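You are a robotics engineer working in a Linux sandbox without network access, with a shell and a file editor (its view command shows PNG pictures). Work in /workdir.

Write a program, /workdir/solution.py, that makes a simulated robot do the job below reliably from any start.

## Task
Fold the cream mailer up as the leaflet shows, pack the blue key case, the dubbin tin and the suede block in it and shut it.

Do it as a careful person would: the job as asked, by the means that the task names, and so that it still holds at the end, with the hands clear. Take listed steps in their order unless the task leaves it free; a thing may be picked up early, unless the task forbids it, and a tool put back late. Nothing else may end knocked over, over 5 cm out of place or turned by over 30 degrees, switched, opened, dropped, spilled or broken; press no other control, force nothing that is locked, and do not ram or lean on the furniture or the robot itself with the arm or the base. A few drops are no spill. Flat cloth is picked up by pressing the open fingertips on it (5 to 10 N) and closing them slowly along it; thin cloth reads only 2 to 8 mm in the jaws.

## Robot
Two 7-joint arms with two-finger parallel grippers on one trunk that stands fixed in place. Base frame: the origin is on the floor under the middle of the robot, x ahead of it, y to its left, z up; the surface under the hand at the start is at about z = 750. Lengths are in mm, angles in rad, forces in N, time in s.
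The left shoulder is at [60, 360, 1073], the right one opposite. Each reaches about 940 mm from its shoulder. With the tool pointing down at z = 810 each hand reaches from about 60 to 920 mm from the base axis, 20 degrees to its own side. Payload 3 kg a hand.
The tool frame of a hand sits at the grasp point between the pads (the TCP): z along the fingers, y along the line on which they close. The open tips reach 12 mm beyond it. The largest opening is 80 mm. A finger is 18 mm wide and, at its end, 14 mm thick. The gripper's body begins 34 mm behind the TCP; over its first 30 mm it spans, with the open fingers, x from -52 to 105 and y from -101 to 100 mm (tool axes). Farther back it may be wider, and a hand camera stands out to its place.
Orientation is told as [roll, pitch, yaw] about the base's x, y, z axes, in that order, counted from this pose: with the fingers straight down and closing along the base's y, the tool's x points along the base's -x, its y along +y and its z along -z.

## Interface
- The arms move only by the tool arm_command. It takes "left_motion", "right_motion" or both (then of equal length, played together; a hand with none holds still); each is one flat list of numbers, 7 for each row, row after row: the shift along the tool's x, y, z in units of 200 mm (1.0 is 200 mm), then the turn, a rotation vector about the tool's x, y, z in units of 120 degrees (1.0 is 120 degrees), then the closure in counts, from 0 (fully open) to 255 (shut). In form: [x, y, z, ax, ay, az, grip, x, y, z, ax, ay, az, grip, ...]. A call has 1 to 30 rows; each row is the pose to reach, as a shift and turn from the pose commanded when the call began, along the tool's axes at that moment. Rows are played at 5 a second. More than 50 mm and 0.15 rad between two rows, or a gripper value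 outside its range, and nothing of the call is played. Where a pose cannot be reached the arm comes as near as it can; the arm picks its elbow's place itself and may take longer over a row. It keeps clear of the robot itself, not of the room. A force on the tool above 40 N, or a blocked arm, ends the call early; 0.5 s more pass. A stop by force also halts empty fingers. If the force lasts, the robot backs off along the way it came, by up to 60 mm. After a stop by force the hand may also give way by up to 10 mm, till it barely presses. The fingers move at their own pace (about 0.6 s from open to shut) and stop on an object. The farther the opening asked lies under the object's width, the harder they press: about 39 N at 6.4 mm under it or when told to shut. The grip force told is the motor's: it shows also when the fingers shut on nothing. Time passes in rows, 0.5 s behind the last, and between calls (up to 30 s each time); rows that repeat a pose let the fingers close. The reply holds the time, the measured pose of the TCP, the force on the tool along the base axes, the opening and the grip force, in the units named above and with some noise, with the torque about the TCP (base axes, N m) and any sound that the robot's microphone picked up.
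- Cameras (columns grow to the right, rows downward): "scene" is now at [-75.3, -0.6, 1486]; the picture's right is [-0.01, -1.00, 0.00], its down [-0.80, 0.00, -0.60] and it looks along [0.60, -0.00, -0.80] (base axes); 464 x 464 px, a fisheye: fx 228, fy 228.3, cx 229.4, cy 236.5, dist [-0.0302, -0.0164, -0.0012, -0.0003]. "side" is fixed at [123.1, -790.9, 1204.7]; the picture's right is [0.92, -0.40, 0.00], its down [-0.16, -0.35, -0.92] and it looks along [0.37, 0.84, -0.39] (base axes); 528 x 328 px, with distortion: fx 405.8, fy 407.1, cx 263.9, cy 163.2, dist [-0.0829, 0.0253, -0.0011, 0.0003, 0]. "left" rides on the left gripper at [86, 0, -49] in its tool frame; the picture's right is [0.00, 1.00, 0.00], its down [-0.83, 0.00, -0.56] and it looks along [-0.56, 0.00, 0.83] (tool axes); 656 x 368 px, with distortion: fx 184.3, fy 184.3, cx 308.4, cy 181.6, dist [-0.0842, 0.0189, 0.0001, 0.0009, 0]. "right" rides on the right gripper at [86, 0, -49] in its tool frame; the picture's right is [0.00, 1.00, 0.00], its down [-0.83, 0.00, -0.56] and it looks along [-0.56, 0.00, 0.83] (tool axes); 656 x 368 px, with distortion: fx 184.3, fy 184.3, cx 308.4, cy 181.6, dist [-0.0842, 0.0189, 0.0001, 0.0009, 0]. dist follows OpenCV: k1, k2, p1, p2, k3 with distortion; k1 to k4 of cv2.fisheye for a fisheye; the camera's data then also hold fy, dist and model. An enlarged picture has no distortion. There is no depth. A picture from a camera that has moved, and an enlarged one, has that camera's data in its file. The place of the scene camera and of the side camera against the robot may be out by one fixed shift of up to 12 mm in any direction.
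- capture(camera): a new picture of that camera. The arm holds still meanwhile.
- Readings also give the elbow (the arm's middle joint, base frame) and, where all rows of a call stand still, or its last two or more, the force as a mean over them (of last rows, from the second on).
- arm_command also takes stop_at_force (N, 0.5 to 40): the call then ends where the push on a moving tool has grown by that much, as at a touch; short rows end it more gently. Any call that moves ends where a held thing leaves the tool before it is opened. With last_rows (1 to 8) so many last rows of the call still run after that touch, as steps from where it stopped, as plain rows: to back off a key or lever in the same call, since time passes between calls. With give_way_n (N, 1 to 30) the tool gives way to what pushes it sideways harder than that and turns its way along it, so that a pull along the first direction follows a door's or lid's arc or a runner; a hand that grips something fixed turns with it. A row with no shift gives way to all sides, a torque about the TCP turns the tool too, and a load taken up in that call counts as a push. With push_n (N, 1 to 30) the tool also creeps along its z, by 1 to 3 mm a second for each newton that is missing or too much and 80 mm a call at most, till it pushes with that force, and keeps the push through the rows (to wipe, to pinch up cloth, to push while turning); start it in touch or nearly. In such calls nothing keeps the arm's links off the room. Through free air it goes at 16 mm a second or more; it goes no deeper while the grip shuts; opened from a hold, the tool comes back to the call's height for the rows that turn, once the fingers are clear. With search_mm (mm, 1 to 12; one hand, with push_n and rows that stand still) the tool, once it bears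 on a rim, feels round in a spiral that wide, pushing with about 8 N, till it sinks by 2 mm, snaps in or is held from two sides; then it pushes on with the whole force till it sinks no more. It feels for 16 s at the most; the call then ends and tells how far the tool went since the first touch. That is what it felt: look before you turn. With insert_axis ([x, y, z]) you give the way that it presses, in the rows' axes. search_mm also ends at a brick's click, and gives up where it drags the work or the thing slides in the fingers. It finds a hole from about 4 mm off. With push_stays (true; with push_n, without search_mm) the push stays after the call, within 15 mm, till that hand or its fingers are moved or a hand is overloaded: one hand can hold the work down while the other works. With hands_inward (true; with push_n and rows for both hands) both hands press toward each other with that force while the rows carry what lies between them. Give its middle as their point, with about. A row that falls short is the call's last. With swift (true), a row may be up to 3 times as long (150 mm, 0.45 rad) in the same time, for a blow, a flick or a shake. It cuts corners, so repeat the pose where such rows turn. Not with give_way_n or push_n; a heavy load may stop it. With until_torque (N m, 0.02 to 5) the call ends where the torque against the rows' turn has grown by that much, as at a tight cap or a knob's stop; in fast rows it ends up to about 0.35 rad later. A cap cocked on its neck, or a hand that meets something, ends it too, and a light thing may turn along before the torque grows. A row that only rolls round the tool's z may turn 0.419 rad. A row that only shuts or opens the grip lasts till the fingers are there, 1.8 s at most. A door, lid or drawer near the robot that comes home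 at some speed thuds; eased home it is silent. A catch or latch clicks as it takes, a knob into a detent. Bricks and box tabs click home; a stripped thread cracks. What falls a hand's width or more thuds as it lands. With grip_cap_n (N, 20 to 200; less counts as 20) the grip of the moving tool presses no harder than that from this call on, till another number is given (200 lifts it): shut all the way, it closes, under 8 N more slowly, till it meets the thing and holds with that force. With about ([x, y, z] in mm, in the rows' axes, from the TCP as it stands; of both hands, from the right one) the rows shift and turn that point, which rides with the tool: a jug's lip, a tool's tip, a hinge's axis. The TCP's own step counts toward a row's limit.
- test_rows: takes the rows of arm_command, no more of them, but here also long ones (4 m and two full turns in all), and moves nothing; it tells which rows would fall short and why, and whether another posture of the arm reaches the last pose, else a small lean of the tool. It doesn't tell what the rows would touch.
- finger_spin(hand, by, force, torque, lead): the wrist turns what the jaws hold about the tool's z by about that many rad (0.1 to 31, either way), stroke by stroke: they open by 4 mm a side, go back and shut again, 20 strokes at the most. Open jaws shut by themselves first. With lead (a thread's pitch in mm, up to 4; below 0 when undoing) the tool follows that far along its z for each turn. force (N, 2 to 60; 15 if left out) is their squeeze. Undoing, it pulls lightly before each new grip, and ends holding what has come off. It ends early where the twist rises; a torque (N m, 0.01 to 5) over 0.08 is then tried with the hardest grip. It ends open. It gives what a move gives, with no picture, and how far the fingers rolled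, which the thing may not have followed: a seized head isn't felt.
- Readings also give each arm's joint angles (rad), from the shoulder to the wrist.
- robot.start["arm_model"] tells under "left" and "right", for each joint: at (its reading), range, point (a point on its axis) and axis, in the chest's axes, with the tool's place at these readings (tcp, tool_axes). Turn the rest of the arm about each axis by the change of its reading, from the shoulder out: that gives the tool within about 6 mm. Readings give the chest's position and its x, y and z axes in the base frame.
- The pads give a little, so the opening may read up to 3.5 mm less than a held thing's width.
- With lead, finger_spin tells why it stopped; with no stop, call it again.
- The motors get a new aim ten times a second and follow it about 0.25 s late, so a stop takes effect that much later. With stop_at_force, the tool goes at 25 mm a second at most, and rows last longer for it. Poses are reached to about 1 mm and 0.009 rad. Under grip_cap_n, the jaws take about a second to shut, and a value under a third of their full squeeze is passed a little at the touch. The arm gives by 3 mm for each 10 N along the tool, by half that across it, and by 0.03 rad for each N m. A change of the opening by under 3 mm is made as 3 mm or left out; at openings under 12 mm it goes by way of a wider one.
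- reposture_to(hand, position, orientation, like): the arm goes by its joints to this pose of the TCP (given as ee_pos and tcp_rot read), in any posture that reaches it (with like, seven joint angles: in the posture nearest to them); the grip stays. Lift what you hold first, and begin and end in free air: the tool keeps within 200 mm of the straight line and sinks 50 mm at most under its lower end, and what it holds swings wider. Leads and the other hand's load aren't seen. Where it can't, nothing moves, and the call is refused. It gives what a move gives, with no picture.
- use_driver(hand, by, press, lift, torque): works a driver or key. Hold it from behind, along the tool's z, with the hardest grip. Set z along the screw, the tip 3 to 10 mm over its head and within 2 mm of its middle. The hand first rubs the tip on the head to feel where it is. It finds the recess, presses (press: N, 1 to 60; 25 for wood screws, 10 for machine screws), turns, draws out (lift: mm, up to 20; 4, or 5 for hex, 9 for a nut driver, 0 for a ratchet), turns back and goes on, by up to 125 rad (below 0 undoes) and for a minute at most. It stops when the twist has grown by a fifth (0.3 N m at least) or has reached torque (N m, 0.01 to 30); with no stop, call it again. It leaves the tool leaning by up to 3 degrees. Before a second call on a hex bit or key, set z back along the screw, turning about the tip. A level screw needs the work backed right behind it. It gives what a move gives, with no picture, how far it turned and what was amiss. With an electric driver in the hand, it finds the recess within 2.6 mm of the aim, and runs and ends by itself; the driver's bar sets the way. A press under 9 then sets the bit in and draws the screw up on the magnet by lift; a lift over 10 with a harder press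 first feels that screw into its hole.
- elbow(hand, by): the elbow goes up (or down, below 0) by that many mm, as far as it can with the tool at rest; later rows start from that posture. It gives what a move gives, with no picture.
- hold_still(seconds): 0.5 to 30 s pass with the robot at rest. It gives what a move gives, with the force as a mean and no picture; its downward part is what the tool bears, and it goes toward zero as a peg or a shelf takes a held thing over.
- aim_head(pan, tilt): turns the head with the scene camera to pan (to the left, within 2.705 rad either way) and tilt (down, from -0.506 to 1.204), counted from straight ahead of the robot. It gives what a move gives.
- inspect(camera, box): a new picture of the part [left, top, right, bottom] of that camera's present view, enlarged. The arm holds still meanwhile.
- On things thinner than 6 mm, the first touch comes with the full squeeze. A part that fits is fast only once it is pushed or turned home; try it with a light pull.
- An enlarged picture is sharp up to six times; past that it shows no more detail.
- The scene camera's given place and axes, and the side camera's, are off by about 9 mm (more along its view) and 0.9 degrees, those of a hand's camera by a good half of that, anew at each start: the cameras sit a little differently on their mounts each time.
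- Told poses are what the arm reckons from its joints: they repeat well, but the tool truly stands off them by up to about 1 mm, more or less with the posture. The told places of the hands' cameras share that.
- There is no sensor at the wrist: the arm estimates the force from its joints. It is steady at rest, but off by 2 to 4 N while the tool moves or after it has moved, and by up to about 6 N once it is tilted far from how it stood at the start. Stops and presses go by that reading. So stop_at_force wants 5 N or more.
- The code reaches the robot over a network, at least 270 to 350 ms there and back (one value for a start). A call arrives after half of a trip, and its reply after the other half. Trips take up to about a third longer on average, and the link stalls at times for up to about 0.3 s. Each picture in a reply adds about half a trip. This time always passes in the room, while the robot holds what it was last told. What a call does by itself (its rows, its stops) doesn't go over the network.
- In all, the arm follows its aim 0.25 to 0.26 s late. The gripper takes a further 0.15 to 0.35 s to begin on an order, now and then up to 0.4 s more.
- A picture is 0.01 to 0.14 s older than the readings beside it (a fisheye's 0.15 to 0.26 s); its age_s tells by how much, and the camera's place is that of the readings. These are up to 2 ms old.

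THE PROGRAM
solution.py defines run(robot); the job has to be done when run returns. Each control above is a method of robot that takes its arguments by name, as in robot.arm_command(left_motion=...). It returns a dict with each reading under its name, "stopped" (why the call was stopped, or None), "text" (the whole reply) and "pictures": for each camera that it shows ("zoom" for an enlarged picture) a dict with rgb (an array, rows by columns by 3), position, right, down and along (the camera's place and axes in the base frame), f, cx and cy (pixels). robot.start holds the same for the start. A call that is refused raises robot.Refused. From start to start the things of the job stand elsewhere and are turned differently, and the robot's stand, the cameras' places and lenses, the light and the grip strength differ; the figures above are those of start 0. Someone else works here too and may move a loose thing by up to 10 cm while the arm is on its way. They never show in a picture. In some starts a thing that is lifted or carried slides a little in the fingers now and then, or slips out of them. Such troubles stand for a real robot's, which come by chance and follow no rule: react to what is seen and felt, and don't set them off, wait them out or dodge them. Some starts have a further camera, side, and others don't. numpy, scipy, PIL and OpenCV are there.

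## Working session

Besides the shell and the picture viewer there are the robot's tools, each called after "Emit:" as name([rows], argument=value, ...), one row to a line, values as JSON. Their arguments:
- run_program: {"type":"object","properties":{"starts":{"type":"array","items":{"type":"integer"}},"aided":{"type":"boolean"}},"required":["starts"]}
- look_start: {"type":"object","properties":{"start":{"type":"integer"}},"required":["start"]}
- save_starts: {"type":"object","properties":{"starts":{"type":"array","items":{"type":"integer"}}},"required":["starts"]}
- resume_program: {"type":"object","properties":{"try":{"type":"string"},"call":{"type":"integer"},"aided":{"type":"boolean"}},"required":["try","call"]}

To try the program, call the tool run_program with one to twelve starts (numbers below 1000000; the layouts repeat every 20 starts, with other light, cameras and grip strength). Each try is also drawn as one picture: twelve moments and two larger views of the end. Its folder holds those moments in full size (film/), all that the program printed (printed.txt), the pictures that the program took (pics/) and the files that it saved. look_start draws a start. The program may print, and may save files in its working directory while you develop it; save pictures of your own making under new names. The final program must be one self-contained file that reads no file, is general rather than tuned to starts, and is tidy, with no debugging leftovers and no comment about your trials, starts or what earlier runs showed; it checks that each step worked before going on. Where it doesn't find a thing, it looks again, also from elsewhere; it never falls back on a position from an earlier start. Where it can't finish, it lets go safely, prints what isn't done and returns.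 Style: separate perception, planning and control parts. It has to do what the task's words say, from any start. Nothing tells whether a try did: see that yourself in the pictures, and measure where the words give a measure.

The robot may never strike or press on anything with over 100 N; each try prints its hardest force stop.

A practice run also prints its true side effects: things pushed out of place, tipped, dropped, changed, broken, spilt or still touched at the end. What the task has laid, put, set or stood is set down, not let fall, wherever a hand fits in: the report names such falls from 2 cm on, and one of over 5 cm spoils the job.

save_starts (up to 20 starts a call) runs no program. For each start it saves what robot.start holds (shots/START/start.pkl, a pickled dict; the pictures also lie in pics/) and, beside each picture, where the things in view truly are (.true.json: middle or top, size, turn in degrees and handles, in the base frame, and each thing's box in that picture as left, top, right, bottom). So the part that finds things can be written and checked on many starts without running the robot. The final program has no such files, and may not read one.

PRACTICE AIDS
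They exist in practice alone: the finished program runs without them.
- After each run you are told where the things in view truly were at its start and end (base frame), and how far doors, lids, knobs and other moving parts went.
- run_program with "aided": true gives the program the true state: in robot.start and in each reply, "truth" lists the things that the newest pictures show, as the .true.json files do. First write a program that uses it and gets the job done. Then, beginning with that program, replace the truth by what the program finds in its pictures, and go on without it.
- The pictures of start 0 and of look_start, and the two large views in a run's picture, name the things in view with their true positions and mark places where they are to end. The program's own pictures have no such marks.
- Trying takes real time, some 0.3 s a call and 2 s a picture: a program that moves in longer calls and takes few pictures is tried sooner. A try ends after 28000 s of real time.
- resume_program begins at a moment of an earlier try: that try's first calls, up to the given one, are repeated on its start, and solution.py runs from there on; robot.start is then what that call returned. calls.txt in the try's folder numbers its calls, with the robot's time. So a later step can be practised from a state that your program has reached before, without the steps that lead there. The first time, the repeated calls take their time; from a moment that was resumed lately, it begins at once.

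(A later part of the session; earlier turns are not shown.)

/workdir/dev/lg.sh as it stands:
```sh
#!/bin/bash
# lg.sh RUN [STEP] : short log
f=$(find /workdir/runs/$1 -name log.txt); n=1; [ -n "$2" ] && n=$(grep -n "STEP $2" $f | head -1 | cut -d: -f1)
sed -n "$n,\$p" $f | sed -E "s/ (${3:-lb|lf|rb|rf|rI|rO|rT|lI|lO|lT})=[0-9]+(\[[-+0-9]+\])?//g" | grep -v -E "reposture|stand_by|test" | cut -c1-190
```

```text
truly, at the end (base frame, mm): cream mailer middle [355.0, -5.0, 752.0], turned -89.0 degrees; blue key case middle [768.0, 326.0, 758.0], turned -165.0 degrees; cream mailer inside top [359.0, -5.0, 753.0], turned -89.0 degrees; dubbin tin middle [456.0, -279.0, 758.0], turned 7.0 degrees; suede block middle [558.0, -278.0, 758.0], turned 1.0 degrees; cream mailer front wall middle [280.0, -6.0, 776.0], turned to 53.0 degrees (shut 90.0, open 0.0); cream mailer right front ear middle [282.0, -121.0, 775.0], turned to -0.0 degrees (shut 90.0, open 0.0); cream mailer left front ear middle [280.0, 109.0, 775.0], turned to -0.1 degrees (shut 90.0, open 0.0); cream mailer right outer wall middle [357.0, -129.0, 752.0], turned to -0.0 degrees (shut 90.0, open 0.0); cream mailer right wall top middle [357.0, -163.0, 752.0], turned to 0.0 degrees (shut 90.0, open 0.0); cream mailer back wall middle [442.0, -4.0, 751.0], turned to 0.0 degrees (shut 90.0, open 0.0); cream mailer right inner wall middle [357.0, -196.0, 752.0], turned to 0.1 degrees (shut 90.0, open 0.0); cream mailer left outer wall middle [354.0, 119.0, 752.0], turned to -0.0 degrees (shut 90.0, open 0.0); cream mailer right back ear middle [442.0, -119.0, 752.0], turned to 0.2 degrees (shut 90.0, open 0.0); cream mailer left wall top middle [353.0, 153.0, 752.0], turned to 0.1 degrees (shut 90.0, open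 0.0); cream mailer left back ear middle [439.0, 111.0, 752.0], turned to 0.2 degrees (shut 90.0, open 0.0)
truly, parts that move: cream mailer tuck flap turns from 90 (shut) to 0 (open) degrees: -0 at the start, -0 to -0 on the way, -0 at the end; cream mailer left lid wing turns from 90 (shut) to 0 (open) degrees: 0 at the start, 0 to 0.4 on the way, 0.3 at the end; cream mailer lid turns from 90 (shut) to 0 (open) degrees: -0 at the start, -0 to -0 on the way, -0 at the end; cream mailer right inner wall turns from 90 (shut) to 0 (open) degrees: 0 at the start, 0 to 0.1 on the way, 0.1 at the end; cream mailer right wall top turns from 90 (shut) to 0 (open) degrees: 0 at the start, 0 to 0.1 on the way, 0 at the end; cream mailer left back ear turns from 90 (shut) to 0 (open) degrees: 0 at the start, 0 to 0.3 on the way, 0.2 at the end; cream mailer right outer wall turns from 90 (shut) to 0 (open) degrees: -0 at the start, -0 to 0.2 on the way, -0 at the end; cream mailer back wall turns from 90 (shut) to 0 (open) degrees: -0 at the start, -0 to 2.7 on the way, 0 at the end
trouble at 149 the blank did not slide into place
trouble at 211 the blank did not slide into place
trouble at 274 the blank did not slide into place
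FAILED step 3 the blank did not slide into place call 278

start 77: the program ran to its end; ended at 1672 s after 888 calls; force stops 2, the hardest at 40 N; side effects: none; picture: runs/057_start77/film.png
truly, at the start (base frame, mm): cream mailer middle [403.0, 3.0, 751.0], turned -91.0 degrees; blue key case middle [623.0, 299.0, 758.0], turned -105.0 degrees; cream mailer inside top [407.0, 2.0, 753.0], turned -91.0 degrees; dubbin tin middle [423.0, -266.0, 758.0], turned 6.0 degrees; suede block middle [618.0, -175.0, 758.0], turned -155.0 degrees; cream mailer left back ear middle [490.0, 117.0, 751.0], turned to 0.0 degrees (shut 90.0, open 0.0); cream mailer left lid wing middle [577.0, 105.0, 751.0], turned to 0.0 degrees (shut 90.0, open 0.0); cream mailer left inner wall middle [405.0, 194.0, 751.0], turned to 0.0 degrees (shut 90.0, open 0.0); cream mailer left wall top middle [405.0, 160.0, 751.0], turned to 0.0 degrees (shut 90.0, open 0.0); cream mailer right inner wall middle [401.0, -189.0, 751.0], turned to 0.0 degrees (shut 90.0, open 0.0); cream mailer left outer wall middle [404.0, 127.0, 751.0], turned to -0.0 degrees (shut 90.0, open 0.0); cream mailer right back ear middle [487.0, -113.0, 751.0], turned to 0.0 degrees (shut 90.0, open 0.0); cream mailer right lid wing middle [575.0, -104.0, 751.0], turned to 0.0 degrees (shut 90.0, open 0.0); cream mailer right wall top middle [401.0, -155.0, 751.0], turned to 0.0 degrees (shut 90.0, open 0.0); leaflet middle [775.0, -69.0, 895.0], turned -100.0 degrees; cream mailer right outer wall middle [402.0, -121.0, 751.0], turned to -0.0 degrees (shut 90.0, open 0.0)
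truly, at the end (base frame, mm): cream mailer middle [315.0, -16.0, 752.0], turned -94.0 degrees; blue key case middle [623.0, 299.0, 758.0], turned -105.0 degrees; cream mailer inside top [319.0, -16.0, 753.0], turned -94.0 degrees; dubbin tin middle [436.0, -281.0, 758.0], turned -81.0 degrees; suede block middle [598.0, -282.0, 758.0], turned 180.0 degrees; cream mailer left inner wall middle [327.0, 175.0, 752.0], turned to 0.1 degrees (shut 90.0, open 0.0); cream mailer left wall top middle [325.0, 142.0, 752.0], turned to -0.1 degrees (shut 90.0, open 0.0); cream mailer left front ear middle [261.0, 103.0, 780.0], turned to -0.1 degrees (shut 90.0, open 0.0); cream mailer left outer wall middle [323.0, 108.0, 752.0], turned to 0.0 degrees (shut 90.0, open 0.0); cream mailer left back ear middle [408.0, 93.0, 752.0], turned to 0.2 degrees (shut 90.0, open 0.0); cream mailer left lid wing middle [495.0, 77.0, 752.0], turned to 0.3 degrees (shut 90.0, open 0.0); cream mailer front wall middle [253.0, -12.0, 781.0], turned to 79.2 degrees (shut 90.0, open 0.0); cream mailer back wall middle [402.0, -21.0, 751.0], turned to 0.0 degrees (shut 90.0, open 0.0); cream mailer tuck flap middle [567.0, -32.0, 761.0], turned to 21.0 degrees (shut 90.0, open 0.0); leaflet middle [793.0, -72.0, 895.0], turned -99.0 degrees; cream mailer lid middle [487.0, -27.0, 752.0], turned to 0.0 degrees (shut 90.0, open 0.0)
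truly, parts that move: cream mailer left back ear turns from 90 (shut) to 0 (open) degrees: 0 at the start, 0 to 0.3 on the way, 0.2 at the end; cream mailer left lid wing turns from 90 (shut) to 0 (open) degrees: 0 at the start, 0 to 0.3 on the way, 0.3 at the end; cream mailer left inner wall turns from 90 (shut) to 0 (open) degrees: 0 at the start, 0 to 0.2 on the way, 0.1 at the end; cream mailer left wall top turns from 90 (shut) to 0 (open) degrees: 0 at the start, -0.2 to 0.1 on the way, -0.1 at the end; cream mailer right inner wall turns from 90 (shut) to 0 (open) degrees: 0 at the start, -0.1 to 0 on the way, -0.1 at the end; cream mailer left outer wall turns from 90 (shut) to 0 (open) degrees: -0 at the start, -0 to 0.3 on the way, 0 at the end; cream mailer right back ear turns from 90 (shut) to 0 (open) degrees: 0 at the start, 0 to 0.2 on the way, 0.2 at the end; cream mailer right lid wing turns from 90 (shut) to 0 (open) degrees: 0 at the start, 0 to 0.3 on the way, 0.3 at the end
trouble at 404 the tuck flap stays flat
trouble at 637 the tuck flap stays flat
trouble at 884 the tuck flap stays flat
FAILED step 3 the tuck flap stays flat call 888

start 78: the program ran to its end; ended at 1293 s after 619 calls; force stops 4, the hardest at 44 N; side effects: none; picture: runs/057_start78/film.png
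truly, at the start (base frame, mm): cream mailer middle [456.0, 34.0, 751.0], turned -75.0 degrees; blue key case middle [694.0, 280.0, 758.0], turned 79.0 degrees; cream mailer inside top [460.0, 35.0, 753.0], turned -75.0 degrees; dubbin tin middle [724.0, -172.0, 758.0], turned 80.0 degrees; suede block middle [613.0, -211.0, 758.0], turned 58.0 degrees; cream mailer left lid wing middle [595.0, 181.0, 751.0], turned to 0.0 degrees (shut 90.0, open 0.0); cream mailer left back ear middle [508.0, 168.0, 751.0], turned to 0.0 degrees (shut 90.0, open 0.0); cream mailer right inner wall middle [507.0, -150.0, 751.0], turned to 0.0 degrees (shut 90.0, open 0.0); cream mailer right wall top middle [498.0, -118.0, 751.0], turned to 0.0 degrees (shut 90.0, open 0.0); cream mailer right outer wall middle [489.0, -86.0, 751.0], turned to -0.0 degrees (shut 90.0, open 0.0); cream mailer lid middle [622.0, 80.0, 751.0], turned to -0.0 degrees (shut 90.0, open 0.0); cream mailer right front ear middle [404.0, -100.0, 751.0], turned to -0.0 degrees (shut 90.0, open 0.0); cream mailer back wall middle [540.0, 57.0, 751.0], turned to -0.0 degrees (shut 90.0, open 0.0); cream mailer left outer wall middle [423.0, 154.0, 751.0], turned to -0.0 degrees (shut 90.0, open 0.0); cream mailer left wall top middle [414.0, 186.0, 751.0], turned to 0.0 degrees (shut 90.0, open 0.0); cream mailer tuck flap middle [701.0, 102.0, 751.0], turned to -0.0 degrees (shut 90.0, open 0.0)
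truly, at the end (base frame, mm): cream mailer middle [502.0, 52.0, 751.0], turned -93.0 degrees; blue key case middle [508.0, 93.0, 761.0], turned 178.0 degrees; cream mailer inside top [506.0, 52.0, 753.0], turned -93.0 degrees; dubbin tin middle [506.0, 13.0, 761.0], turned 68.0 degrees; suede block middle [506.0, 52.0, 761.0], turned -2.0 degrees; cream mailer left wall top middle [507.0, 142.0, 813.0], turned to 88.7 degrees (shut 90.0, open 0.0); cream mailer left lid wing middle [507.0, 129.0, 789.0], turned to 100.9 degrees (shut 90.0, open 0.0); cream mailer left outer wall middle [507.0, 145.0, 782.0], turned to 89.5 degrees (shut 90.0, open 0.0); cream mailer left front ear middle [475.0, 143.0, 781.0], turned to 89.5 degrees (shut 90.0, open 0.0); cream mailer left inner wall middle [506.0, 138.0, 783.0], turned to 90.6 degrees (shut 90.0, open 0.0); cream mailer left back ear middle [538.0, 140.0, 781.0], turned to 89.5 degrees (shut 90.0, open 0.0); cream mailer lid middle [504.0, 52.0, 811.0], turned to 91.3 degrees (shut 90.0, open 0.0); cream mailer right wall top middle [497.0, -38.0, 812.0], turned to 91.5 degrees (shut 90.0, open 0.0); cream mailer tuck flap middle [449.0, 54.0, 783.0], turned to 88.2 degrees (shut 90.0, open 0.0); cream mailer front wall middle [445.0, 55.0, 782.0], turned to 89.4 degrees (shut 90.0, open 0.0); cream mailer right outer wall middle [497.0, -42.0, 782.0], turned to 89.5 degrees (shut 90.0, open 0.0)
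truly, parts that move: cream mailer left lid wing turns from 90 (shut) to 0 (open) degrees: 0 at the start, 0 to 172 on the way, 100.9 at the end; cream mailer left back ear turns from 90 (shut) to 0 (open) degrees: 0 at the start, -17.8 to 151.3 on the way, 89.5 at the end; cream mailer right inner wall turns from 90 (shut) to 0 (open) degrees: 0 at the start, -0.1 to 114.5 on the way, 87.9 at the end; cream mailer right wall top turns from 90 (shut) to 0 (open) degrees: 0 at the start, -0.1 to 92.6 on the way, 91.5 at the end; cream mailer right outer wall turns from 90 (shut) to 0 (open) degrees: -0 at the start, -0 to 90.4 on the way, 89.5 at the end; cream mailer lid turns from 90 (shut) to 0 (open) degrees: -0 at the start, -2 to 91.5 on the way, 91.3 at the end; cream mailer right front ear turns from 90 (shut) to 0 (open) degrees: -0 at the start, -10.9 to 163.9 on the way, 89.5 at the end; cream mailer back wall turns from 90 (shut) to 0 (open) degrees: -0 at the start, -0.2 to 145.1 on the way, 89.8 at the end
OK 1292 s, real 2781 s

start 71: the program ran to its end; ended at 1288 s after 618 calls; force stops 7, the hardest at 40 N; side effects: none; picture: runs/057_start71/film.png
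truly, at the start (base frame, mm): cream mailer middle [625.0, -182.0, 751.0], turned -5.0 degrees; blue key case middle [537.0, 274.0, 758.0], turned -47.0 degrees; cream mailer inside top [625.0, -178.0, 753.0], turned -5.0 degrees; dubbin tin middle [462.0, -381.0, 758.0], turned 15.0 degrees; suede block middle [774.0, -329.0, 758.0], turned 27.0 degrees; cream mailer left front ear middle [503.0, -258.0, 751.0], turned to -0.0 degrees (shut 90.0, open 0.0); cream mailer left inner wall middle [434.0, -166.0, 751.0], turned to 0.0 degrees (shut 90.0, open 0.0); cream mailer left wall top middle [468.0, -169.0, 751.0], turned to 0.0 degrees (shut 90.0, open 0.0); cream mailer left outer wall middle [501.0, -172.0, 751.0], turned to -0.0 degrees (shut 90.0, open 0.0); cream mailer front wall middle [617.0, -268.0, 751.0], turned to 0.0 degrees (shut 90.0, open 0.0); cream mailer left lid wing middle [535.0, -1.0, 751.0], turned to 0.0 degrees (shut 90.0, open 0.0); cream mailer left back ear middle [518.0, -87.0, 751.0], turned to 0.0 degrees (shut 90.0, open 0.0); cream mailer lid middle [640.0, -10.0, 751.0], turned to -0.0 degrees (shut 90.0, open 0.0); cream mailer tuck flap middle [647.0, 71.0, 751.0], turned to -0.0 degrees (shut 90.0, open 0.0); cream mailer back wall middle [632.0, -95.0, 751.0], turned to -0.0 degrees (shut 90.0, open 0.0); cream mailer right front ear middle [732.0, -277.0, 751.0], turned to -0.0 degrees (shut 90.0, open 0.0)
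truly, at the end (base frame, mm): cream mailer middle [497.0, 7.0, 751.0], turned -93.0 degrees; blue key case middle [502.0, 49.0, 761.0], turned -3.0 degrees; cream mailer inside top [501.0, 6.0, 753.0], turned -93.0 degrees; dubbin tin middle [500.0, -34.0, 761.0], turned 15.0 degrees; suede block middle [503.0, 8.0, 761.0], turned 177.0 degrees; cream mailer left wall top middle [502.0, 97.0, 813.0], turned to 88.7 degrees (shut 90.0, open 0.0); cream mailer right wall top middle [492.0, -84.0, 813.0], turned to 90.2 degrees (shut 90.0, open 0.0); cream mailer left outer wall middle [503.0, 100.0, 782.0], turned to 89.5 degrees (shut 90.0, open 0.0); cream mailer left lid wing middle [503.0, 85.0, 789.0], turned to 97.7 degrees (shut 90.0, open 0.0); cream mailer left front ear middle [471.0, 98.0, 781.0], turned to 89.5 degrees (shut 90.0, open 0.0); cream mailer left inner wall middle [502.0, 93.0, 783.0], turned to 90.6 degrees (shut 90.0, open 0.0); cream mailer right outer wall middle [492.0, -87.0, 782.0], turned to 89.5 degrees (shut 90.0, open 0.0); cream mailer left back ear middle [534.0, 95.0, 781.0], turned to 89.5 degrees (shut 90.0, open 0.0); cream mailer right lid wing middle [494.0, -70.0, 789.0], turned to 103.2 degrees (shut 90.0, open 0.0); cream mailer right inner wall middle [492.0, -80.0, 782.0], turned to 89.1 degrees (shut 90.0, open 0.0); cream mailer right front ear middle [460.0, -82.0, 781.0], turned to 89.5 degrees (shut 90.0, open 0.0)
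truly, parts that move: cream mailer left front ear turns from 90 (shut) to 0 (open) degrees: -0 at the start, -18.4 to 166.2 on the way, 89.5 at the end; cream mailer left inner wall turns from 90 (shut) to 0 (open) degrees: 0 at the start, 0 to 108.7 on the way, 90.6 at the end; cream mailer left wall top turns from 90 (shut) to 0 (open) degrees: 0 at the start, -0.2 to 90 on the way, 88.7 at the end; cream mailer left outer wall turns from 90 (shut) to 0 (open) degrees: -0 at the start, -0 to 90.4 on the way, 89.5 at the end; cream mailer front wall turns from 90 (shut) to 0 (open) degrees: 0 at the start, 0 to 145.8 on the way, 89.4 at the end; cream mailer left lid wing turns from 90 (shut) to 0 (open) degrees: 0 at the start, 0 to 172 on the way, 97.7 at the end; cream mailer left back ear turns from 90 (shut) to 0 (open) degrees: 0 at the start, -30.5 to 150.8 on the way, 89.5 at the end; cream mailer lid turns from 90 (shut) to 0 (open) degrees: -0 at the start, -2 to 91.5 on the way, 91.3 at the end
OK 1286 s, real 2762 s

start 69: the program ran to its end; ended at 1042 s after 486 calls; force stops 3, the hardest at 40 N; side effects: none; picture: runs/057_start69/film.png
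truly, at the start (base frame, mm): cream mailer middle [514.0, 137.0, 751.0], turned 147.0 degrees; blue key case middle [490.0, 380.0, 758.0], turned 68.0 degrees; cream mailer inside top [511.0, 133.0, 753.0], turned 147.0 degrees; dubbin tin middle [646.0, -102.0, 758.0], turned -90.0 degrees; suede block middle [573.0, -176.0, 758.0], turned -5.0 degrees; cream mailer left lid wing middle [508.0, -66.0, 751.0], turned to 0.0 degrees (shut 90.0, open 0.0); cream mailer left back ear middle [564.0, 2.0, 751.0], turned to 0.0 degrees (shut 90.0, open 0.0); cream mailer left inner wall middle [674.0, 33.0, 751.0], turned to 0.0 degrees (shut 90.0, open 0.0); cream mailer left wall top middle [646.0, 51.0, 751.0], turned to 0.0 degrees (shut 90.0, open 0.0); cream mailer lid middle [420.0, -8.0, 751.0], turned to -0.0 degrees (shut 90.0, open 0.0); cream mailer left outer wall middle [618.0, 69.0, 751.0], turned to -0.0 degrees (shut 90.0, open 0.0); cream mailer right front ear middle [463.0, 271.0, 751.0], turned to -0.0 degrees (shut 90.0, open 0.0); cream mailer tuck flap middle [376.0, -77.0, 751.0], turned to -0.0 degrees (shut 90.0, open 0.0); cream mailer back wall middle [466.0, 63.0, 751.0], turned to -0.0 degrees (shut 90.0, open 0.0); cream mailer front wall middle [561.0, 209.0, 751.0], turned to 0.0 degrees (shut 90.0, open 0.0); cream mailer right outer wall middle [409.0, 204.0, 751.0], turned to -0.0 degrees (shut 90.0, open 0.0)
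truly, at the end (base frame, mm): cream mailer middle [494.0, 106.0, 751.0], turned -95.0 degrees; blue key case middle [499.0, 150.0, 761.0], turned 175.0 degrees; cream mailer inside top [498.0, 105.0, 753.0], turned -95.0 degrees; dubbin tin middle [494.0, 66.0, 761.0], turned -103.0 degrees; suede block middle [497.0, 107.0, 761.0], turned 176.0 degrees; cream mailer left wall top middle [502.0, 195.0, 812.0], turned to 90.9 degrees (shut 90.0, open 0.0); cream mailer left lid wing middle [502.0, 185.0, 791.0], turned to 94.7 degrees (shut 90.0, open 0.0); cream mailer left outer wall middle [503.0, 199.0, 782.0], turned to 89.5 degrees (shut 90.0, open 0.0); cream mailer left front ear middle [471.0, 198.0, 781.0], turned to 89.5 degrees (shut 90.0, open 0.0); cream mailer left inner wall middle [502.0, 192.0, 782.0], turned to 88.4 degrees (shut 90.0, open 0.0); cream mailer left back ear middle [534.0, 192.0, 781.0], turned to 89.5 degrees (shut 90.0, open 0.0); cream mailer lid middle [496.0, 105.0, 813.0], turned to 89.4 degrees (shut 90.0, open 0.0); cream mailer tuck flap middle [441.0, 110.0, 787.0], turned to 90.2 degrees (shut 90.0, open 0.0); cream mailer front wall middle [438.0, 111.0, 782.0], turned to 89.8 degrees (shut 90.0, open 0.0); cream mailer back wall middle [550.0, 100.0, 782.0], turned to 90.0 degrees (shut 90.0, open 0.0); cream mailer right wall top middle [486.0, 16.0, 812.0], turned to 92.7 degrees (shut 90.0, open 0.0)
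truly, parts that move: cream mailer left lid wing turns from 90 (shut) to 0 (open) degrees: 0 at the start, 0 to 172 on the way, 94.7 at the end; cream mailer left back ear turns from 90 (shut) to 0 (open) degrees: 0 at the start, -30.3 to 151.2 on the way, 89.5 at the end; cream mailer left inner wall turns from 90 (shut) to 0 (open) degrees: 0 at the start, 0 to 106.1 on the way, 88.4 at the end; cream mailer left wall top turns from 90 (shut) to 0 (open) degrees: 0 at the start, -0.1 to 91.5 on the way, 90.9 at the end; cream mailer lid turns from 90 (shut) to 0 (open) degrees: -0 at the start, -2 to 91.5 on the way, 89.4 at the end; cream mailer left outer wall turns from 90 (shut) to 0 (open) degrees: -0 at the start, -0 to 90.4 on the way, 89.5 at the end; cream mailer right front ear turns from 90 (shut) to 0 (open) degrees: -0 at the start, -7.3 to 163.1 on the way, 89.5 at the end; cream mailer tuck flap turns from 90 (shut) to 0 (open) degrees: -0 at the start, -0 to 137.3 on the way, 90.2 at the end
OK 1040 s, real 2203 s

start 68: the program ran to its end; ended at 1067 s after 517 calls; force stops 1, the hardest at 40 N; side effects: none; picture: runs/057_start68/film.png
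truly, at the start (base frame, mm): cream mailer middle [489.0, 45.0, 751.0], turned -97.0 degrees; blue key case middle [472.0, 361.0, 758.0], turned 169.0 degrees; cream mailer inside top [493.0, 45.0, 753.0], turned -97.0 degrees; dubbin tin middle [385.0, -218.0, 758.0], turned -51.0 degrees; suede block middle [678.0, -237.0, 758.0], turned -14.0 degrees; cream mailer left inner wall middle [511.0, 235.0, 751.0], turned to 0.0 degrees (shut 90.0, open 0.0); cream mailer left wall top middle [507.0, 202.0, 751.0], turned to 0.0 degrees (shut 90.0, open 0.0); cream mailer left outer wall middle [503.0, 168.0, 751.0], turned to -0.0 degrees (shut 90.0, open 0.0); cream mailer left back ear middle [587.0, 149.0, 751.0], turned to 0.0 degrees (shut 90.0, open 0.0); cream mailer left front ear middle [417.0, 169.0, 751.0], turned to -0.0 degrees (shut 90.0, open 0.0); cream mailer left lid wing middle [673.0, 129.0, 751.0], turned to 0.0 degrees (shut 90.0, open 0.0); cream mailer back wall middle [576.0, 35.0, 751.0], turned to -0.0 degrees (shut 90.0, open 0.0); cream mailer right inner wall middle [467.0, -145.0, 751.0], turned to 0.0 degrees (shut 90.0, open 0.0); cream mailer right lid wing middle [649.0, -79.0, 751.0], turned to 0.0 degrees (shut 90.0, open 0.0); cream mailer right back ear middle [561.0, -79.0, 751.0], turned to 0.0 degrees (shut 90.0, open 0.0); cream mailer front wall middle [403.0, 55.0, 751.0], turned to 0.0 degrees (shut 90.0, open 0.0)
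truly, at the end (base frame, mm): cream mailer middle [499.0, 14.0, 751.0], turned -91.0 degrees; blue key case middle [502.0, 58.0, 761.0], turned -180.0 degrees; cream mailer inside top [503.0, 14.0, 753.0], turned -91.0 degrees; dubbin tin middle [503.0, -23.0, 761.0], turned -51.0 degrees; suede block middle [504.0, 16.0, 761.0], turned -1.0 degrees; cream mailer left wall top middle [501.0, 105.0, 812.0], turned to 91.1 degrees (shut 90.0, open 0.0); cream mailer right wall top middle [498.0, -76.0, 813.0], turned to 89.9 degrees (shut 90.0, open 0.0); cream mailer left outer wall middle [501.0, 108.0, 782.0], turned to 89.5 degrees (shut 90.0, open 0.0); cream mailer left lid wing middle [503.0, 93.0, 789.0], turned to 97.4 degrees (shut 90.0, open 0.0); cream mailer left front ear middle [470.0, 105.0, 781.0], turned to 89.5 degrees (shut 90.0, open 0.0); cream mailer left inner wall middle [501.0, 101.0, 782.0], turned to 88.2 degrees (shut 90.0, open 0.0); cream mailer left back ear middle [533.0, 104.0, 781.0], turned to 89.5 degrees (shut 90.0, open 0.0); cream mailer right outer wall middle [498.0, -79.0, 782.0], turned to 89.5 degrees (shut 90.0, open 0.0); cream mailer right lid wing middle [499.0, -63.0, 789.0], turned to 103.2 degrees (shut 90.0, open 0.0); cream mailer right front ear middle [466.0, -75.0, 781.0], turned to 89.5 degrees (shut 90.0, open 0.0); cream mailer right inner wall middle [498.0, -72.0, 783.0], turned to 89.4 degrees (shut 90.0, open 0.0)
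truly, parts that move: cream mailer left inner wall turns from 90 (shut) to 0 (open) degrees: 0 at the start, -0.1 to 108.9 on the way, 88.2 at the end; cream mailer left wall top turns from 90 (shut) to 0 (open) degrees: 0 at the start, -0.2 to 91.8 on the way, 91.1 at the end; cream mailer left outer wall turns from 90 (shut) to 0 (open) degrees: -0 at the start, -0 to 90.4 on the way, 89.5 at the end; cream mailer left back ear turns from 90 (shut) to 0 (open) degrees: 0 at the start, -17.3 to 150.1 on the way, 89.5 at the end; cream mailer left front ear turns from 90 (shut) to 0 (open) degrees: -0 at the start, -20.4 to 163.8 on the way, 89.5 at the end; cream mailer left lid wing turns from 90 (shut) to 0 (open) degrees: 0 at the start, 0 to 172 on the way, 97.4 at the end; cream mailer back wall turns from 90 (shut) to 0 (open) degrees: -0 at the start, -0.1 to 144.9 on the way, 89.9 at the end; cream mailer right inner wall turns from 90 (shut) to 0 (open) degrees: 0 at the start, 0 to 110 on the way, 89.4 at the end
OK 1065 s, real 2335 s

start 63: the program ran to its end; ended at 525 s after 272 calls; force stops 2, the hardest at 40 N; side effects: none; picture: runs/057_start63/film.png
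truly, at the start (base frame, mm): cream mailer middle [492.0, 108.0, 751.0], turned -52.0 degrees; blue key case middle [667.0, 376.0, 758.0], turned 166.0 degrees; cream mailer inside top [495.0, 110.0, 753.0], turned -52.0 degrees; dubbin tin middle [491.0, -146.0, 758.0], turned 54.0 degrees; suede block middle [702.0, -169.0, 758.0], turned 7.0 degrees; cream mailer left lid wing middle [563.0, 297.0, 751.0], turned to 0.0 degrees (shut 90.0, open 0.0); cream mailer left back ear middle [488.0, 251.0, 751.0], turned to 0.0 degrees (shut 90.0, open 0.0); cream mailer lid middle [627.0, 215.0, 751.0], turned to -0.0 degrees (shut 90.0, open 0.0); cream mailer back wall middle [560.0, 162.0, 751.0], turned to -0.0 degrees (shut 90.0, open 0.0); cream mailer left outer wall middle [415.0, 205.0, 751.0], turned to -0.0 degrees (shut 90.0, open 0.0); cream mailer left wall top middle [394.0, 231.0, 751.0], turned to 0.0 degrees (shut 90.0, open 0.0); cream mailer left inner wall middle [373.0, 258.0, 751.0], turned to 0.0 degrees (shut 90.0, open 0.0); cream mailer tuck flap middle [691.0, 265.0, 751.0], turned to -0.0 degrees (shut 90.0, open 0.0); cream mailer left front ear middle [354.0, 145.0, 751.0], turned to -0.0 degrees (shut 90.0, open 0.0); cream mailer right lid wing middle [693.0, 133.0, 751.0], turned to 0.0 degrees (shut 90.0, open 0.0); cream mailer right back ear middle [630.0, 71.0, 751.0], turned to 0.0 degrees (shut 90.0, open 0.0)
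truly, at the end (base frame, mm): cream mailer middle [377.0, 91.0, 751.0], turned -89.0 degrees; blue key case middle [676.0, 418.0, 758.0], turned 180.0 degrees; cream mailer inside top [381.0, 91.0, 753.0], turned -89.0 degrees; dubbin tin middle [496.0, -189.0, 758.0], turned 50.0 degrees; suede block middle [686.0, -188.0, 758.0], turned 90.0 degrees; cream mailer left inner wall middle [375.0, 282.0, 752.0], turned to 0.1 degrees (shut 90.0, open 0.0); cream mailer left lid wing middle [478.0, 196.0, 835.0], turned to -0.9 degrees (shut 90.0, open 0.0); cream mailer left wall top middle [376.0, 248.0, 752.0], turned to -0.1 degrees (shut 90.0, open 0.0); cream mailer left front ear middle [313.0, 205.0, 780.0], turned to -0.8 degrees (shut 90.0, open 0.0); cream mailer left outer wall middle [376.0, 215.0, 752.0], turned to 0.0 degrees (shut 90.0, open 0.0); cream mailer left back ear middle [458.0, 206.0, 765.0], turned to 0.2 degrees (shut 90.0, open 0.0); cream mailer tuck flap middle [447.0, 91.0, 904.0], turned to 44.4 degrees (shut 90.0, open 0.0); cream mailer lid middle [478.0, 92.0, 834.0], turned to 71.8 degrees (shut 90.0, open 0.0); cream mailer front wall middle [315.0, 90.0, 781.0], turned to 78.5 degrees (shut 90.0, open 0.0); cream mailer back wall middle [461.0, 91.0, 766.0], turned to 27.9 degrees (shut 90.0, open 0.0); cream mailer right lid wing middle [480.0, -13.0, 835.0], turned to -1.0 degrees (shut 90.0, open 0.0)
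truly, parts that move: cream mailer left lid wing turns from 90 (shut) to 0 (open) degrees: 0 at the start, -1 to 0.2 on the way, -0.9 at the end; cream mailer left back ear turns from 90 (shut) to 0 (open) degrees: 0 at the start, 0 to 0.2 on the way, 0.2 at the end; cream mailer lid turns from 90 (shut) to 0 (open) degrees: -0 at the start, -0 to 132.3 on the way, 71.8 at the end; cream mailer back wall turns from 90 (shut) to 0 (open) degrees: -0 at the start, -0.1 to 104.8 on the way, 27.9 at the end; cream mailer left outer wall turns from 90 (shut) to 0 (open) degrees: -0 at the start, -0 to 0.1 on the way, 0 at the end; cream mailer left wall top turns from 90 (shut) to 0 (open) degrees: 0 at the start, -0.2 to 0 on the way, -0.1 at the end; cream mailer left inner wall turns from 90 (shut) to 0 (open) degrees: 0 at the start, 0 to 0.2 on the way, 0.1 at the end; cream mailer tuck flap turns from 90 (shut) to 0 (open) degrees: -0 at the start, -0 to 63.9 on the way, 44.4 at the end
trouble at 207 the lid has bent instead of the back wall
trouble at 244 the lid has bent instead of the back wall
trouble at 268 the lid has bent instead of the back wall
FAILED step 3 the lid has bent instead of the back wall call 272
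```

```bash
cd /workdir; grep -h bench runs/057_start7[2670]/log.txt runs/057_start6[03]/log.txt; dev/lg.sh 057_start76 2 | tail -n +1 | awk '/STEP 3/{p=1} p' | head -34 | cut -c1-170; dev/lg.sh 057_start76 2 | awk '/STEP 3/{exit} {print}' | tail -7 | cut -c1-170
```

```text
   bench (258 -412 408 679 -225 761 205) near (333 -12) far 459
   bench (258 -460 360 643 -383 737 47) near (335 -10) far 458
   bench (258 -360 456 702 -233 732 197) near (340 -5) far 479
   bench (258 -412 412 671 -271 743 159) near (329 -16) far 458
   bench (258 -412 408 663 -281 750 149) near (330 -15) far 454
   bench (306 -260 560 729 -105 807 325) near (376 90) far 490
== STEP 3 stand the back wall up (call 99)
#103 217s draw:1939 R(14.0 -66.1 150.3)(0 2 -1) w79.7 | (-0 -0 2) y-0 t0 F=52 
   look 1s s0.79 at (468.1 38.7 -63.8) err (0.3 0.4 -0.0) F=52 rW=3
#107 223s draw:1942 R(34.7 -55.1 35.5)(-0 1 9) w2.7 g22 | (-3 2 1) y-0 t0 F=89 
#108 227s draw:1944 R(-10.0 -199.3 35.3)(-1 -1 10) w2.7 g22 | (-18 -132 1) y-26 t0 F=88 
#109 230s draw:1948 R(35.7 -56.5 131.8)(-1 -0 -0) w63.7 | (-2 13 2) y0 t0 F=53 
   look 1s s0.72 at (353.4 -3.0 -89.8) err (-0.2 0.2 -0.1) F=52 rW=3
#116 243s draw:1939 R(14.3 -65.7 149.8)(0 1 3) w79.7 | (-0 -0 2) y-0 t0 F=53 
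   look 1s s0.73 at (353.2 -2.6 -89.8) err (-0.6 0.0 -0.1) F=52 rW=3
#120 249s draw:1942 R(33.2 -52.2 37.1)(-2 4 14) w3.8 g22 | (0 10 1) y-0 t0 F=83 
#121 250s draw:1944 R(35.6 -66.6 37.1)(-2 3 16) w2.9 g22 | (2 -8 1) y-0 t0 F=87 
#122 254s draw:1948 R(35.3 -56.3 131.4)(-2 -0 1) w63.5 | (-0 16 2) y1 t0 F=53 
   look 1s s0.72 at (355.8 -5.2 -89.6) err (-0.2 -0.0 -0.4) F=52 rW=3
#128 265s draw:1939 R(14.6 -66.4 149.5)(-1 -0 1) w79.6 | (-0 0 2) y1 t0 F=53 
   look 1s s0.76 at (355.7 -5.1 -89.7) err (-0.3 -0.1 -0.4) F=52 rW=3
#132 271s draw:1942 R(34.0 -53.5 36.4)(-2 4 11) w3.6 g22 | (-0 7 1) y-0 t0 F=85 
#133 273s draw:1944 R(34.0 -70.4 36.4)(-1 4 13) w2.9 g22 | (-0 -12 1) y-0 t0 F=88 
#134 276s draw:1948 R(35.0 -56.0 130.7)(-1 0 -1) w63.7 | (-0 14 2) y1 t0 F=53 
   look 1s s0.73 at (354.1 -5.2 -89.4) err (-0.2 0.3 -0.2) F=52 rW=3
#140 287s draw:1939 R(14.8 -67.2 149.8)(-1 -1 1) w79.7 | (-0 -0 2) y0 t0 F=53 
   look 1s s0.76 at (354.2 -5.2 -89.4) err (-0.2 0.4 -0.2) F=52 rW=3
#144 293s draw:1942 R(33.6 -53.7 37.2)(-1 3 13) w3.8 g23 | (-0 7 1) y0 t0 F=84 
#145 295s draw:1944 R(33.4 -68.3 37.2)(4 3 16) w2.9 g22 | (-0 -9 1) y-1 t0 F=87 
#146 299s draw:1948 R(35.4 -55.4 131.1)(-0 -1 -0) w63.9 | (-0 16 2) y1 t0 F=53 
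   look 2s s0.74 at (355.7 -4.9 -89.7) err (-0.3 0.1 -0.4) F=52 rW=3
TROUBLE Failed('the blank did not slide into place')
#150 304s back_off:1626 L(-299.9 125.3 394.7)(-0 -0 -0) w79.9 | (0 0 2) y1 t0 F=53 
#151 306s back_off:1626 L(-318.0 125.0 531.7)(1 0 -1) w79.9 | (0 0 2) y1 t0 F=53 
#152 307s back_off:1626 R(34.7 -72.4 139.0)(-2 -1 -1) w79.9 | (0 0 2) y1 t0 F=53 
#153 309s back_off:1626 R(35.3 -72.9 279.5)(-1 -1 -0) w79.9 | (0 0 2) y1 t0 F=53 
   look 9s s0.77 at (357.0 -4.9 -89.7) err (-0.0 1.0 -0.7) F=51 lO=-1
   blue key case by scene(2) at (768 324 15) err (0.0 -2.5 0.0) z 8.0 tilt 0 local (-329 413)
   dubbin tin by scene(2) at (456 -279 11) err (0.0 0.3 4.0) z 8.0 tilt 0 local (275 97)
   suede block by scene(2) at (558 -277 0) err (-0.5 0.8 -0.5) z 8.0 tilt 0 local (274 199)
#86 178s hook:1976 R(15.2 -67.1 151.0)(-3 0 1) w79.9 | (11 -1 2) y2 t0 F=39 
   look 2s s0.77 at (459.2 32.2 -63.1) err (0.4 0.2 -0.1) F=39 rW=3
#93 191s hook:1973 R(14.1 -67.0 150.2)(-0 2 1) w79.9 | (0 -0 2) y0 t0 F=39 
#94 197s hook:1974 R(-34.9 -56.5 17.5)(1 -1 4) w6.7 g8 | (-0 6 1) y0 t0 F=76 
#95 203s hook:1975 R(-34.6 -63.4 74.8)(-2 -1 2) w39.8 | (-2 11 2) y-1 t0 F=52 
#96 204s hook:1976 R(15.9 -67.1 150.4)(-1 -1 0) w79.7 | (-2 11 2) y-1 t0 F=52 
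   look 1s s0.80 at (468.1 38.9 -63.8) err (0.1 0.5 -0.0) F=52 rW=3
```

```bash
cd /workdir && dev/lg.sh 057_start63 3 | head -48 | sed -E 's/ L\([^)]*\)\([^)]*\) w[0-9.]+//' | cut -c1-170
```

```text
== STEP 3 stand the back wall up (call 96)
#99 189s draw:1939 | (0 -0 2) y0 t0 F=59 
   look 1s s0.71 at (499.2 114.5 -52.0) err (-0.3 0.5 -0.3) F=58
#103 195s draw:1942 g29 | (1 2 1) y0 t0 F=89 
#104 199s draw:1944 g29 | (-54 -109 1) y-38 t0 F=88 
#105 202s draw:1948 j4:8 | (0 7 2) y0 t0 F=59 
   look 1s s0.73 at (382.4 90.5 -90.4) err (-0.3 -0.4 -0.4) F=60
   look 2s s0.78 at (382.7 91.0 -90.4) err (-0.6 -0.3 -0.4) F=58
#116 220s hold_flat:1960 j4:8 | (1 0 2) y0 t0 F=59 
#117 223s hold_flat:1961 | (1 0 1) y0 t0 F=59 
#118 224s hold_flat:1962 | (1 0 2) y0 t0 F=59 
#121 230s crease:1985 R(34.5 -77.8 88.5)(2 2 0) w30.1 | (1 0 2) y0 t0 F=59 
#122 234s crease:1986 R(35.2 -9.3 43.2)(1 -2 5) w30.4 | (1 3 1) y1 t0 F=126 
#123 236s crease:1987 R(35.1 -4.3 37.9)(1 -1 5) w30.4 | (1 3 1) y1 t0 F=134 
#124 237s crease:1987 R(35.0 -1.9 35.6)(-1 -4 6) w30.6 g2 | (1 3 1) y1 t0 F=138 lf=-3 rf=-3 
#125 238s crease:1987 R(35.0 0.4 35.6)(0 2 3) w30.4 | (1 6 1) y1 t0 F=137 lf=-5 rf=-5 !! stopped in row 3 (left hand): the force on the tool passed its limit at 40 N (the
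#126 240s press_again:1507 | (1 6 1) y1 t0 F=137 lf=-4 rf=-4 
#127 242s crease:1988 R(35.4 -62.4 107.8)(-1 2 -3) w30.1 | (1 6 2) y1 t0 F=78 lf=-1 rf=-1 
   look 2s s0.77 at (388.6 90.6 -89.6) err (-0.9 -0.1 -0.3) F=78
#134 259s lift:1916 R(28.9 237.1 151.1)(1 0 1) w80.0 | (1 0 2) y1 t0 F=78 lf=-1 
   look 1s s0.80 at (387.6 91.0 -89.6) err (-1.1 -1.4 -0.6) F=77
#138 266s lever:1891 R(-19.9 246.3 3.3)(4 4 13) w71.5 g2 | (1 0 2) y1 t0 T=1 lf=-1 
#139 268s lever:1896 R(-20.5 246.2 2.1)(7 -0 23) w71.8 g2 | (1 0 2) y1 t0 lf=-1 
#140 269s lever:1896 R(-20.5 246.2 2.0)(6 -0 24) w71.8 g2 | (1 0 2) y1 t0 lf=-1 
#141 270s lever:1896 R(-20.3 246.2 2.3)(3 1 25) w71.8 | (1 0 2) y1 t0 lf=-1 
#142 271s lever:1896 R(-20.5 246.2 2.0)(3 1 24) w71.8 g2 | (1 0 2) y1 t0 lf=-1 
#143 272s lever:1896 R(-20.3 246.2 2.4)(1 4 26) w71.5 g2 | (1 0 2) y1 t0 lf=-1 
#144 274s lever:1899 R(-20.3 246.1 2.4)(2 2 26) w71.3 g12 | (1 0 2) y1 t0 lf=-1 
#145 276s lever:1905 R(-20.2 242.6 12.8)(4 0 23) w66.7 | (1 0 2) y1 t0 T=2 lf=-1 
#146 279s lever:1909 R(30.2 237.4 150.1)(-2 1 -1) w77.5 | (1 -1 2) y-0 t0 F=78 T=2 
   look 1s s0.80 at (386.2 90.9 -90.0) err (-1.3 -1.0 -0.0) F=77 T=1
#152 292s lift:1916 R(31.1 237.0 149.6)(0 3 -0) w77.5 | (1 1 2) y0 t0 F=78 T=2 
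   look 1s s0.81 at (386.1 90.9 -90.0) err (-1.3 -1.1 -0.0) F=77 T=1
#156 299s lever:1891 R(-18.5 245.6 3.7)(5 2 15) w71.1 | (1 -0 2) y0 t0 T=5 
#157 301s lever:1896 R(-18.9 245.8 2.2)(5 -0 23) w71.1 g2 | (1 -0 2) y0 t0 T=2 
#158 302s lever:1896 R(-19.0 245.7 2.1)(6 -1 24) w71.1 g2 | (1 -0 2) y0 t0 T=2 
#159 303s lever:1896 R(-18.9 245.8 2.4)(4 0 26) w71.1 g2 | (1 -0 2) y0 t0 T=3 
#160 304s lever:1896 R(-19.0 245.8 2.5)(2 1 25) w71.1 g2 | (1 -0 2) y0 t0 T=3 
#161 306s lever:1896 R(-19.0 245.8 2.5)(2 1 25) w71.1 g2 | (1 -0 2) y0 t0 T=3 
#162 307s lever:1899 R(-18.9 245.6 2.5)(2 0 27) w70.6 g12 | (1 -0 2) y0 t0 T=3 
#163 309s lever:1905 R(-18.6 243.3 13.3)(1 5 23) w69.0 g7 | (1 -0 2) y0 t0 T=25 
#164 310s lever:1905 R(-18.7 241.1 18.2)(3 0 23) w67.2 g10 | (1 -0 2) y0 t0 T=34 
#165 312s lever:1905 R(-18.8 238.5 22.2)(3 2 23) w65.3 g4 | (1 -0 2) y0 t0 T=43 
#166 313s lever:1905 R(-18.5 235.0 25.8)(4 -0 26) w62.8 g4 | (1 -0 2) y0 t0 T=52 
#167 316s lever:1909 R(30.0 237.0 149.4)(0 2 -0) w77.7 | (1 -0 2) y0 t0 F=78 T=23 
   look 1s s0.81 at (384.7 90.8 -90.4) err (-0.9 -1.1 -0.4) F=77 T=21
#173 328s lift:1916 R(30.4 236.7 148.6)(1 1 1) w77.7 | (1 1 2) y0 t0 F=78 T=23 
   look 1s s0.81 at (384.9 91.0 -90.3) err (-1.0 -0.9 -0.3) F=77 T=21
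```

```bash
cd /workdir; ls; wc src/*.py; ls runs | tail -15
```

```text
build.py
dev
mk.sh
pics
runs
sheet.py
shots
solution.py
src
src_bak1
src_bak2
src_bak3
src_bak4
src_bak5
src_bak6
start0
   338   1715  13642 src/a_geometry.py
   465   2966  24511 src/b_perception.py
   623   4124  28480 src/c_planning.py
   856   3361  37192 src/d_control.py
  2282  12166 103825 total
054_start49
055_start48
056_start48
057_start60
057_start63
057_start68
057_start69
057_start70
057_start71
057_start72
057_start73
057_start75
057_start76
057_start77
057_start78
```

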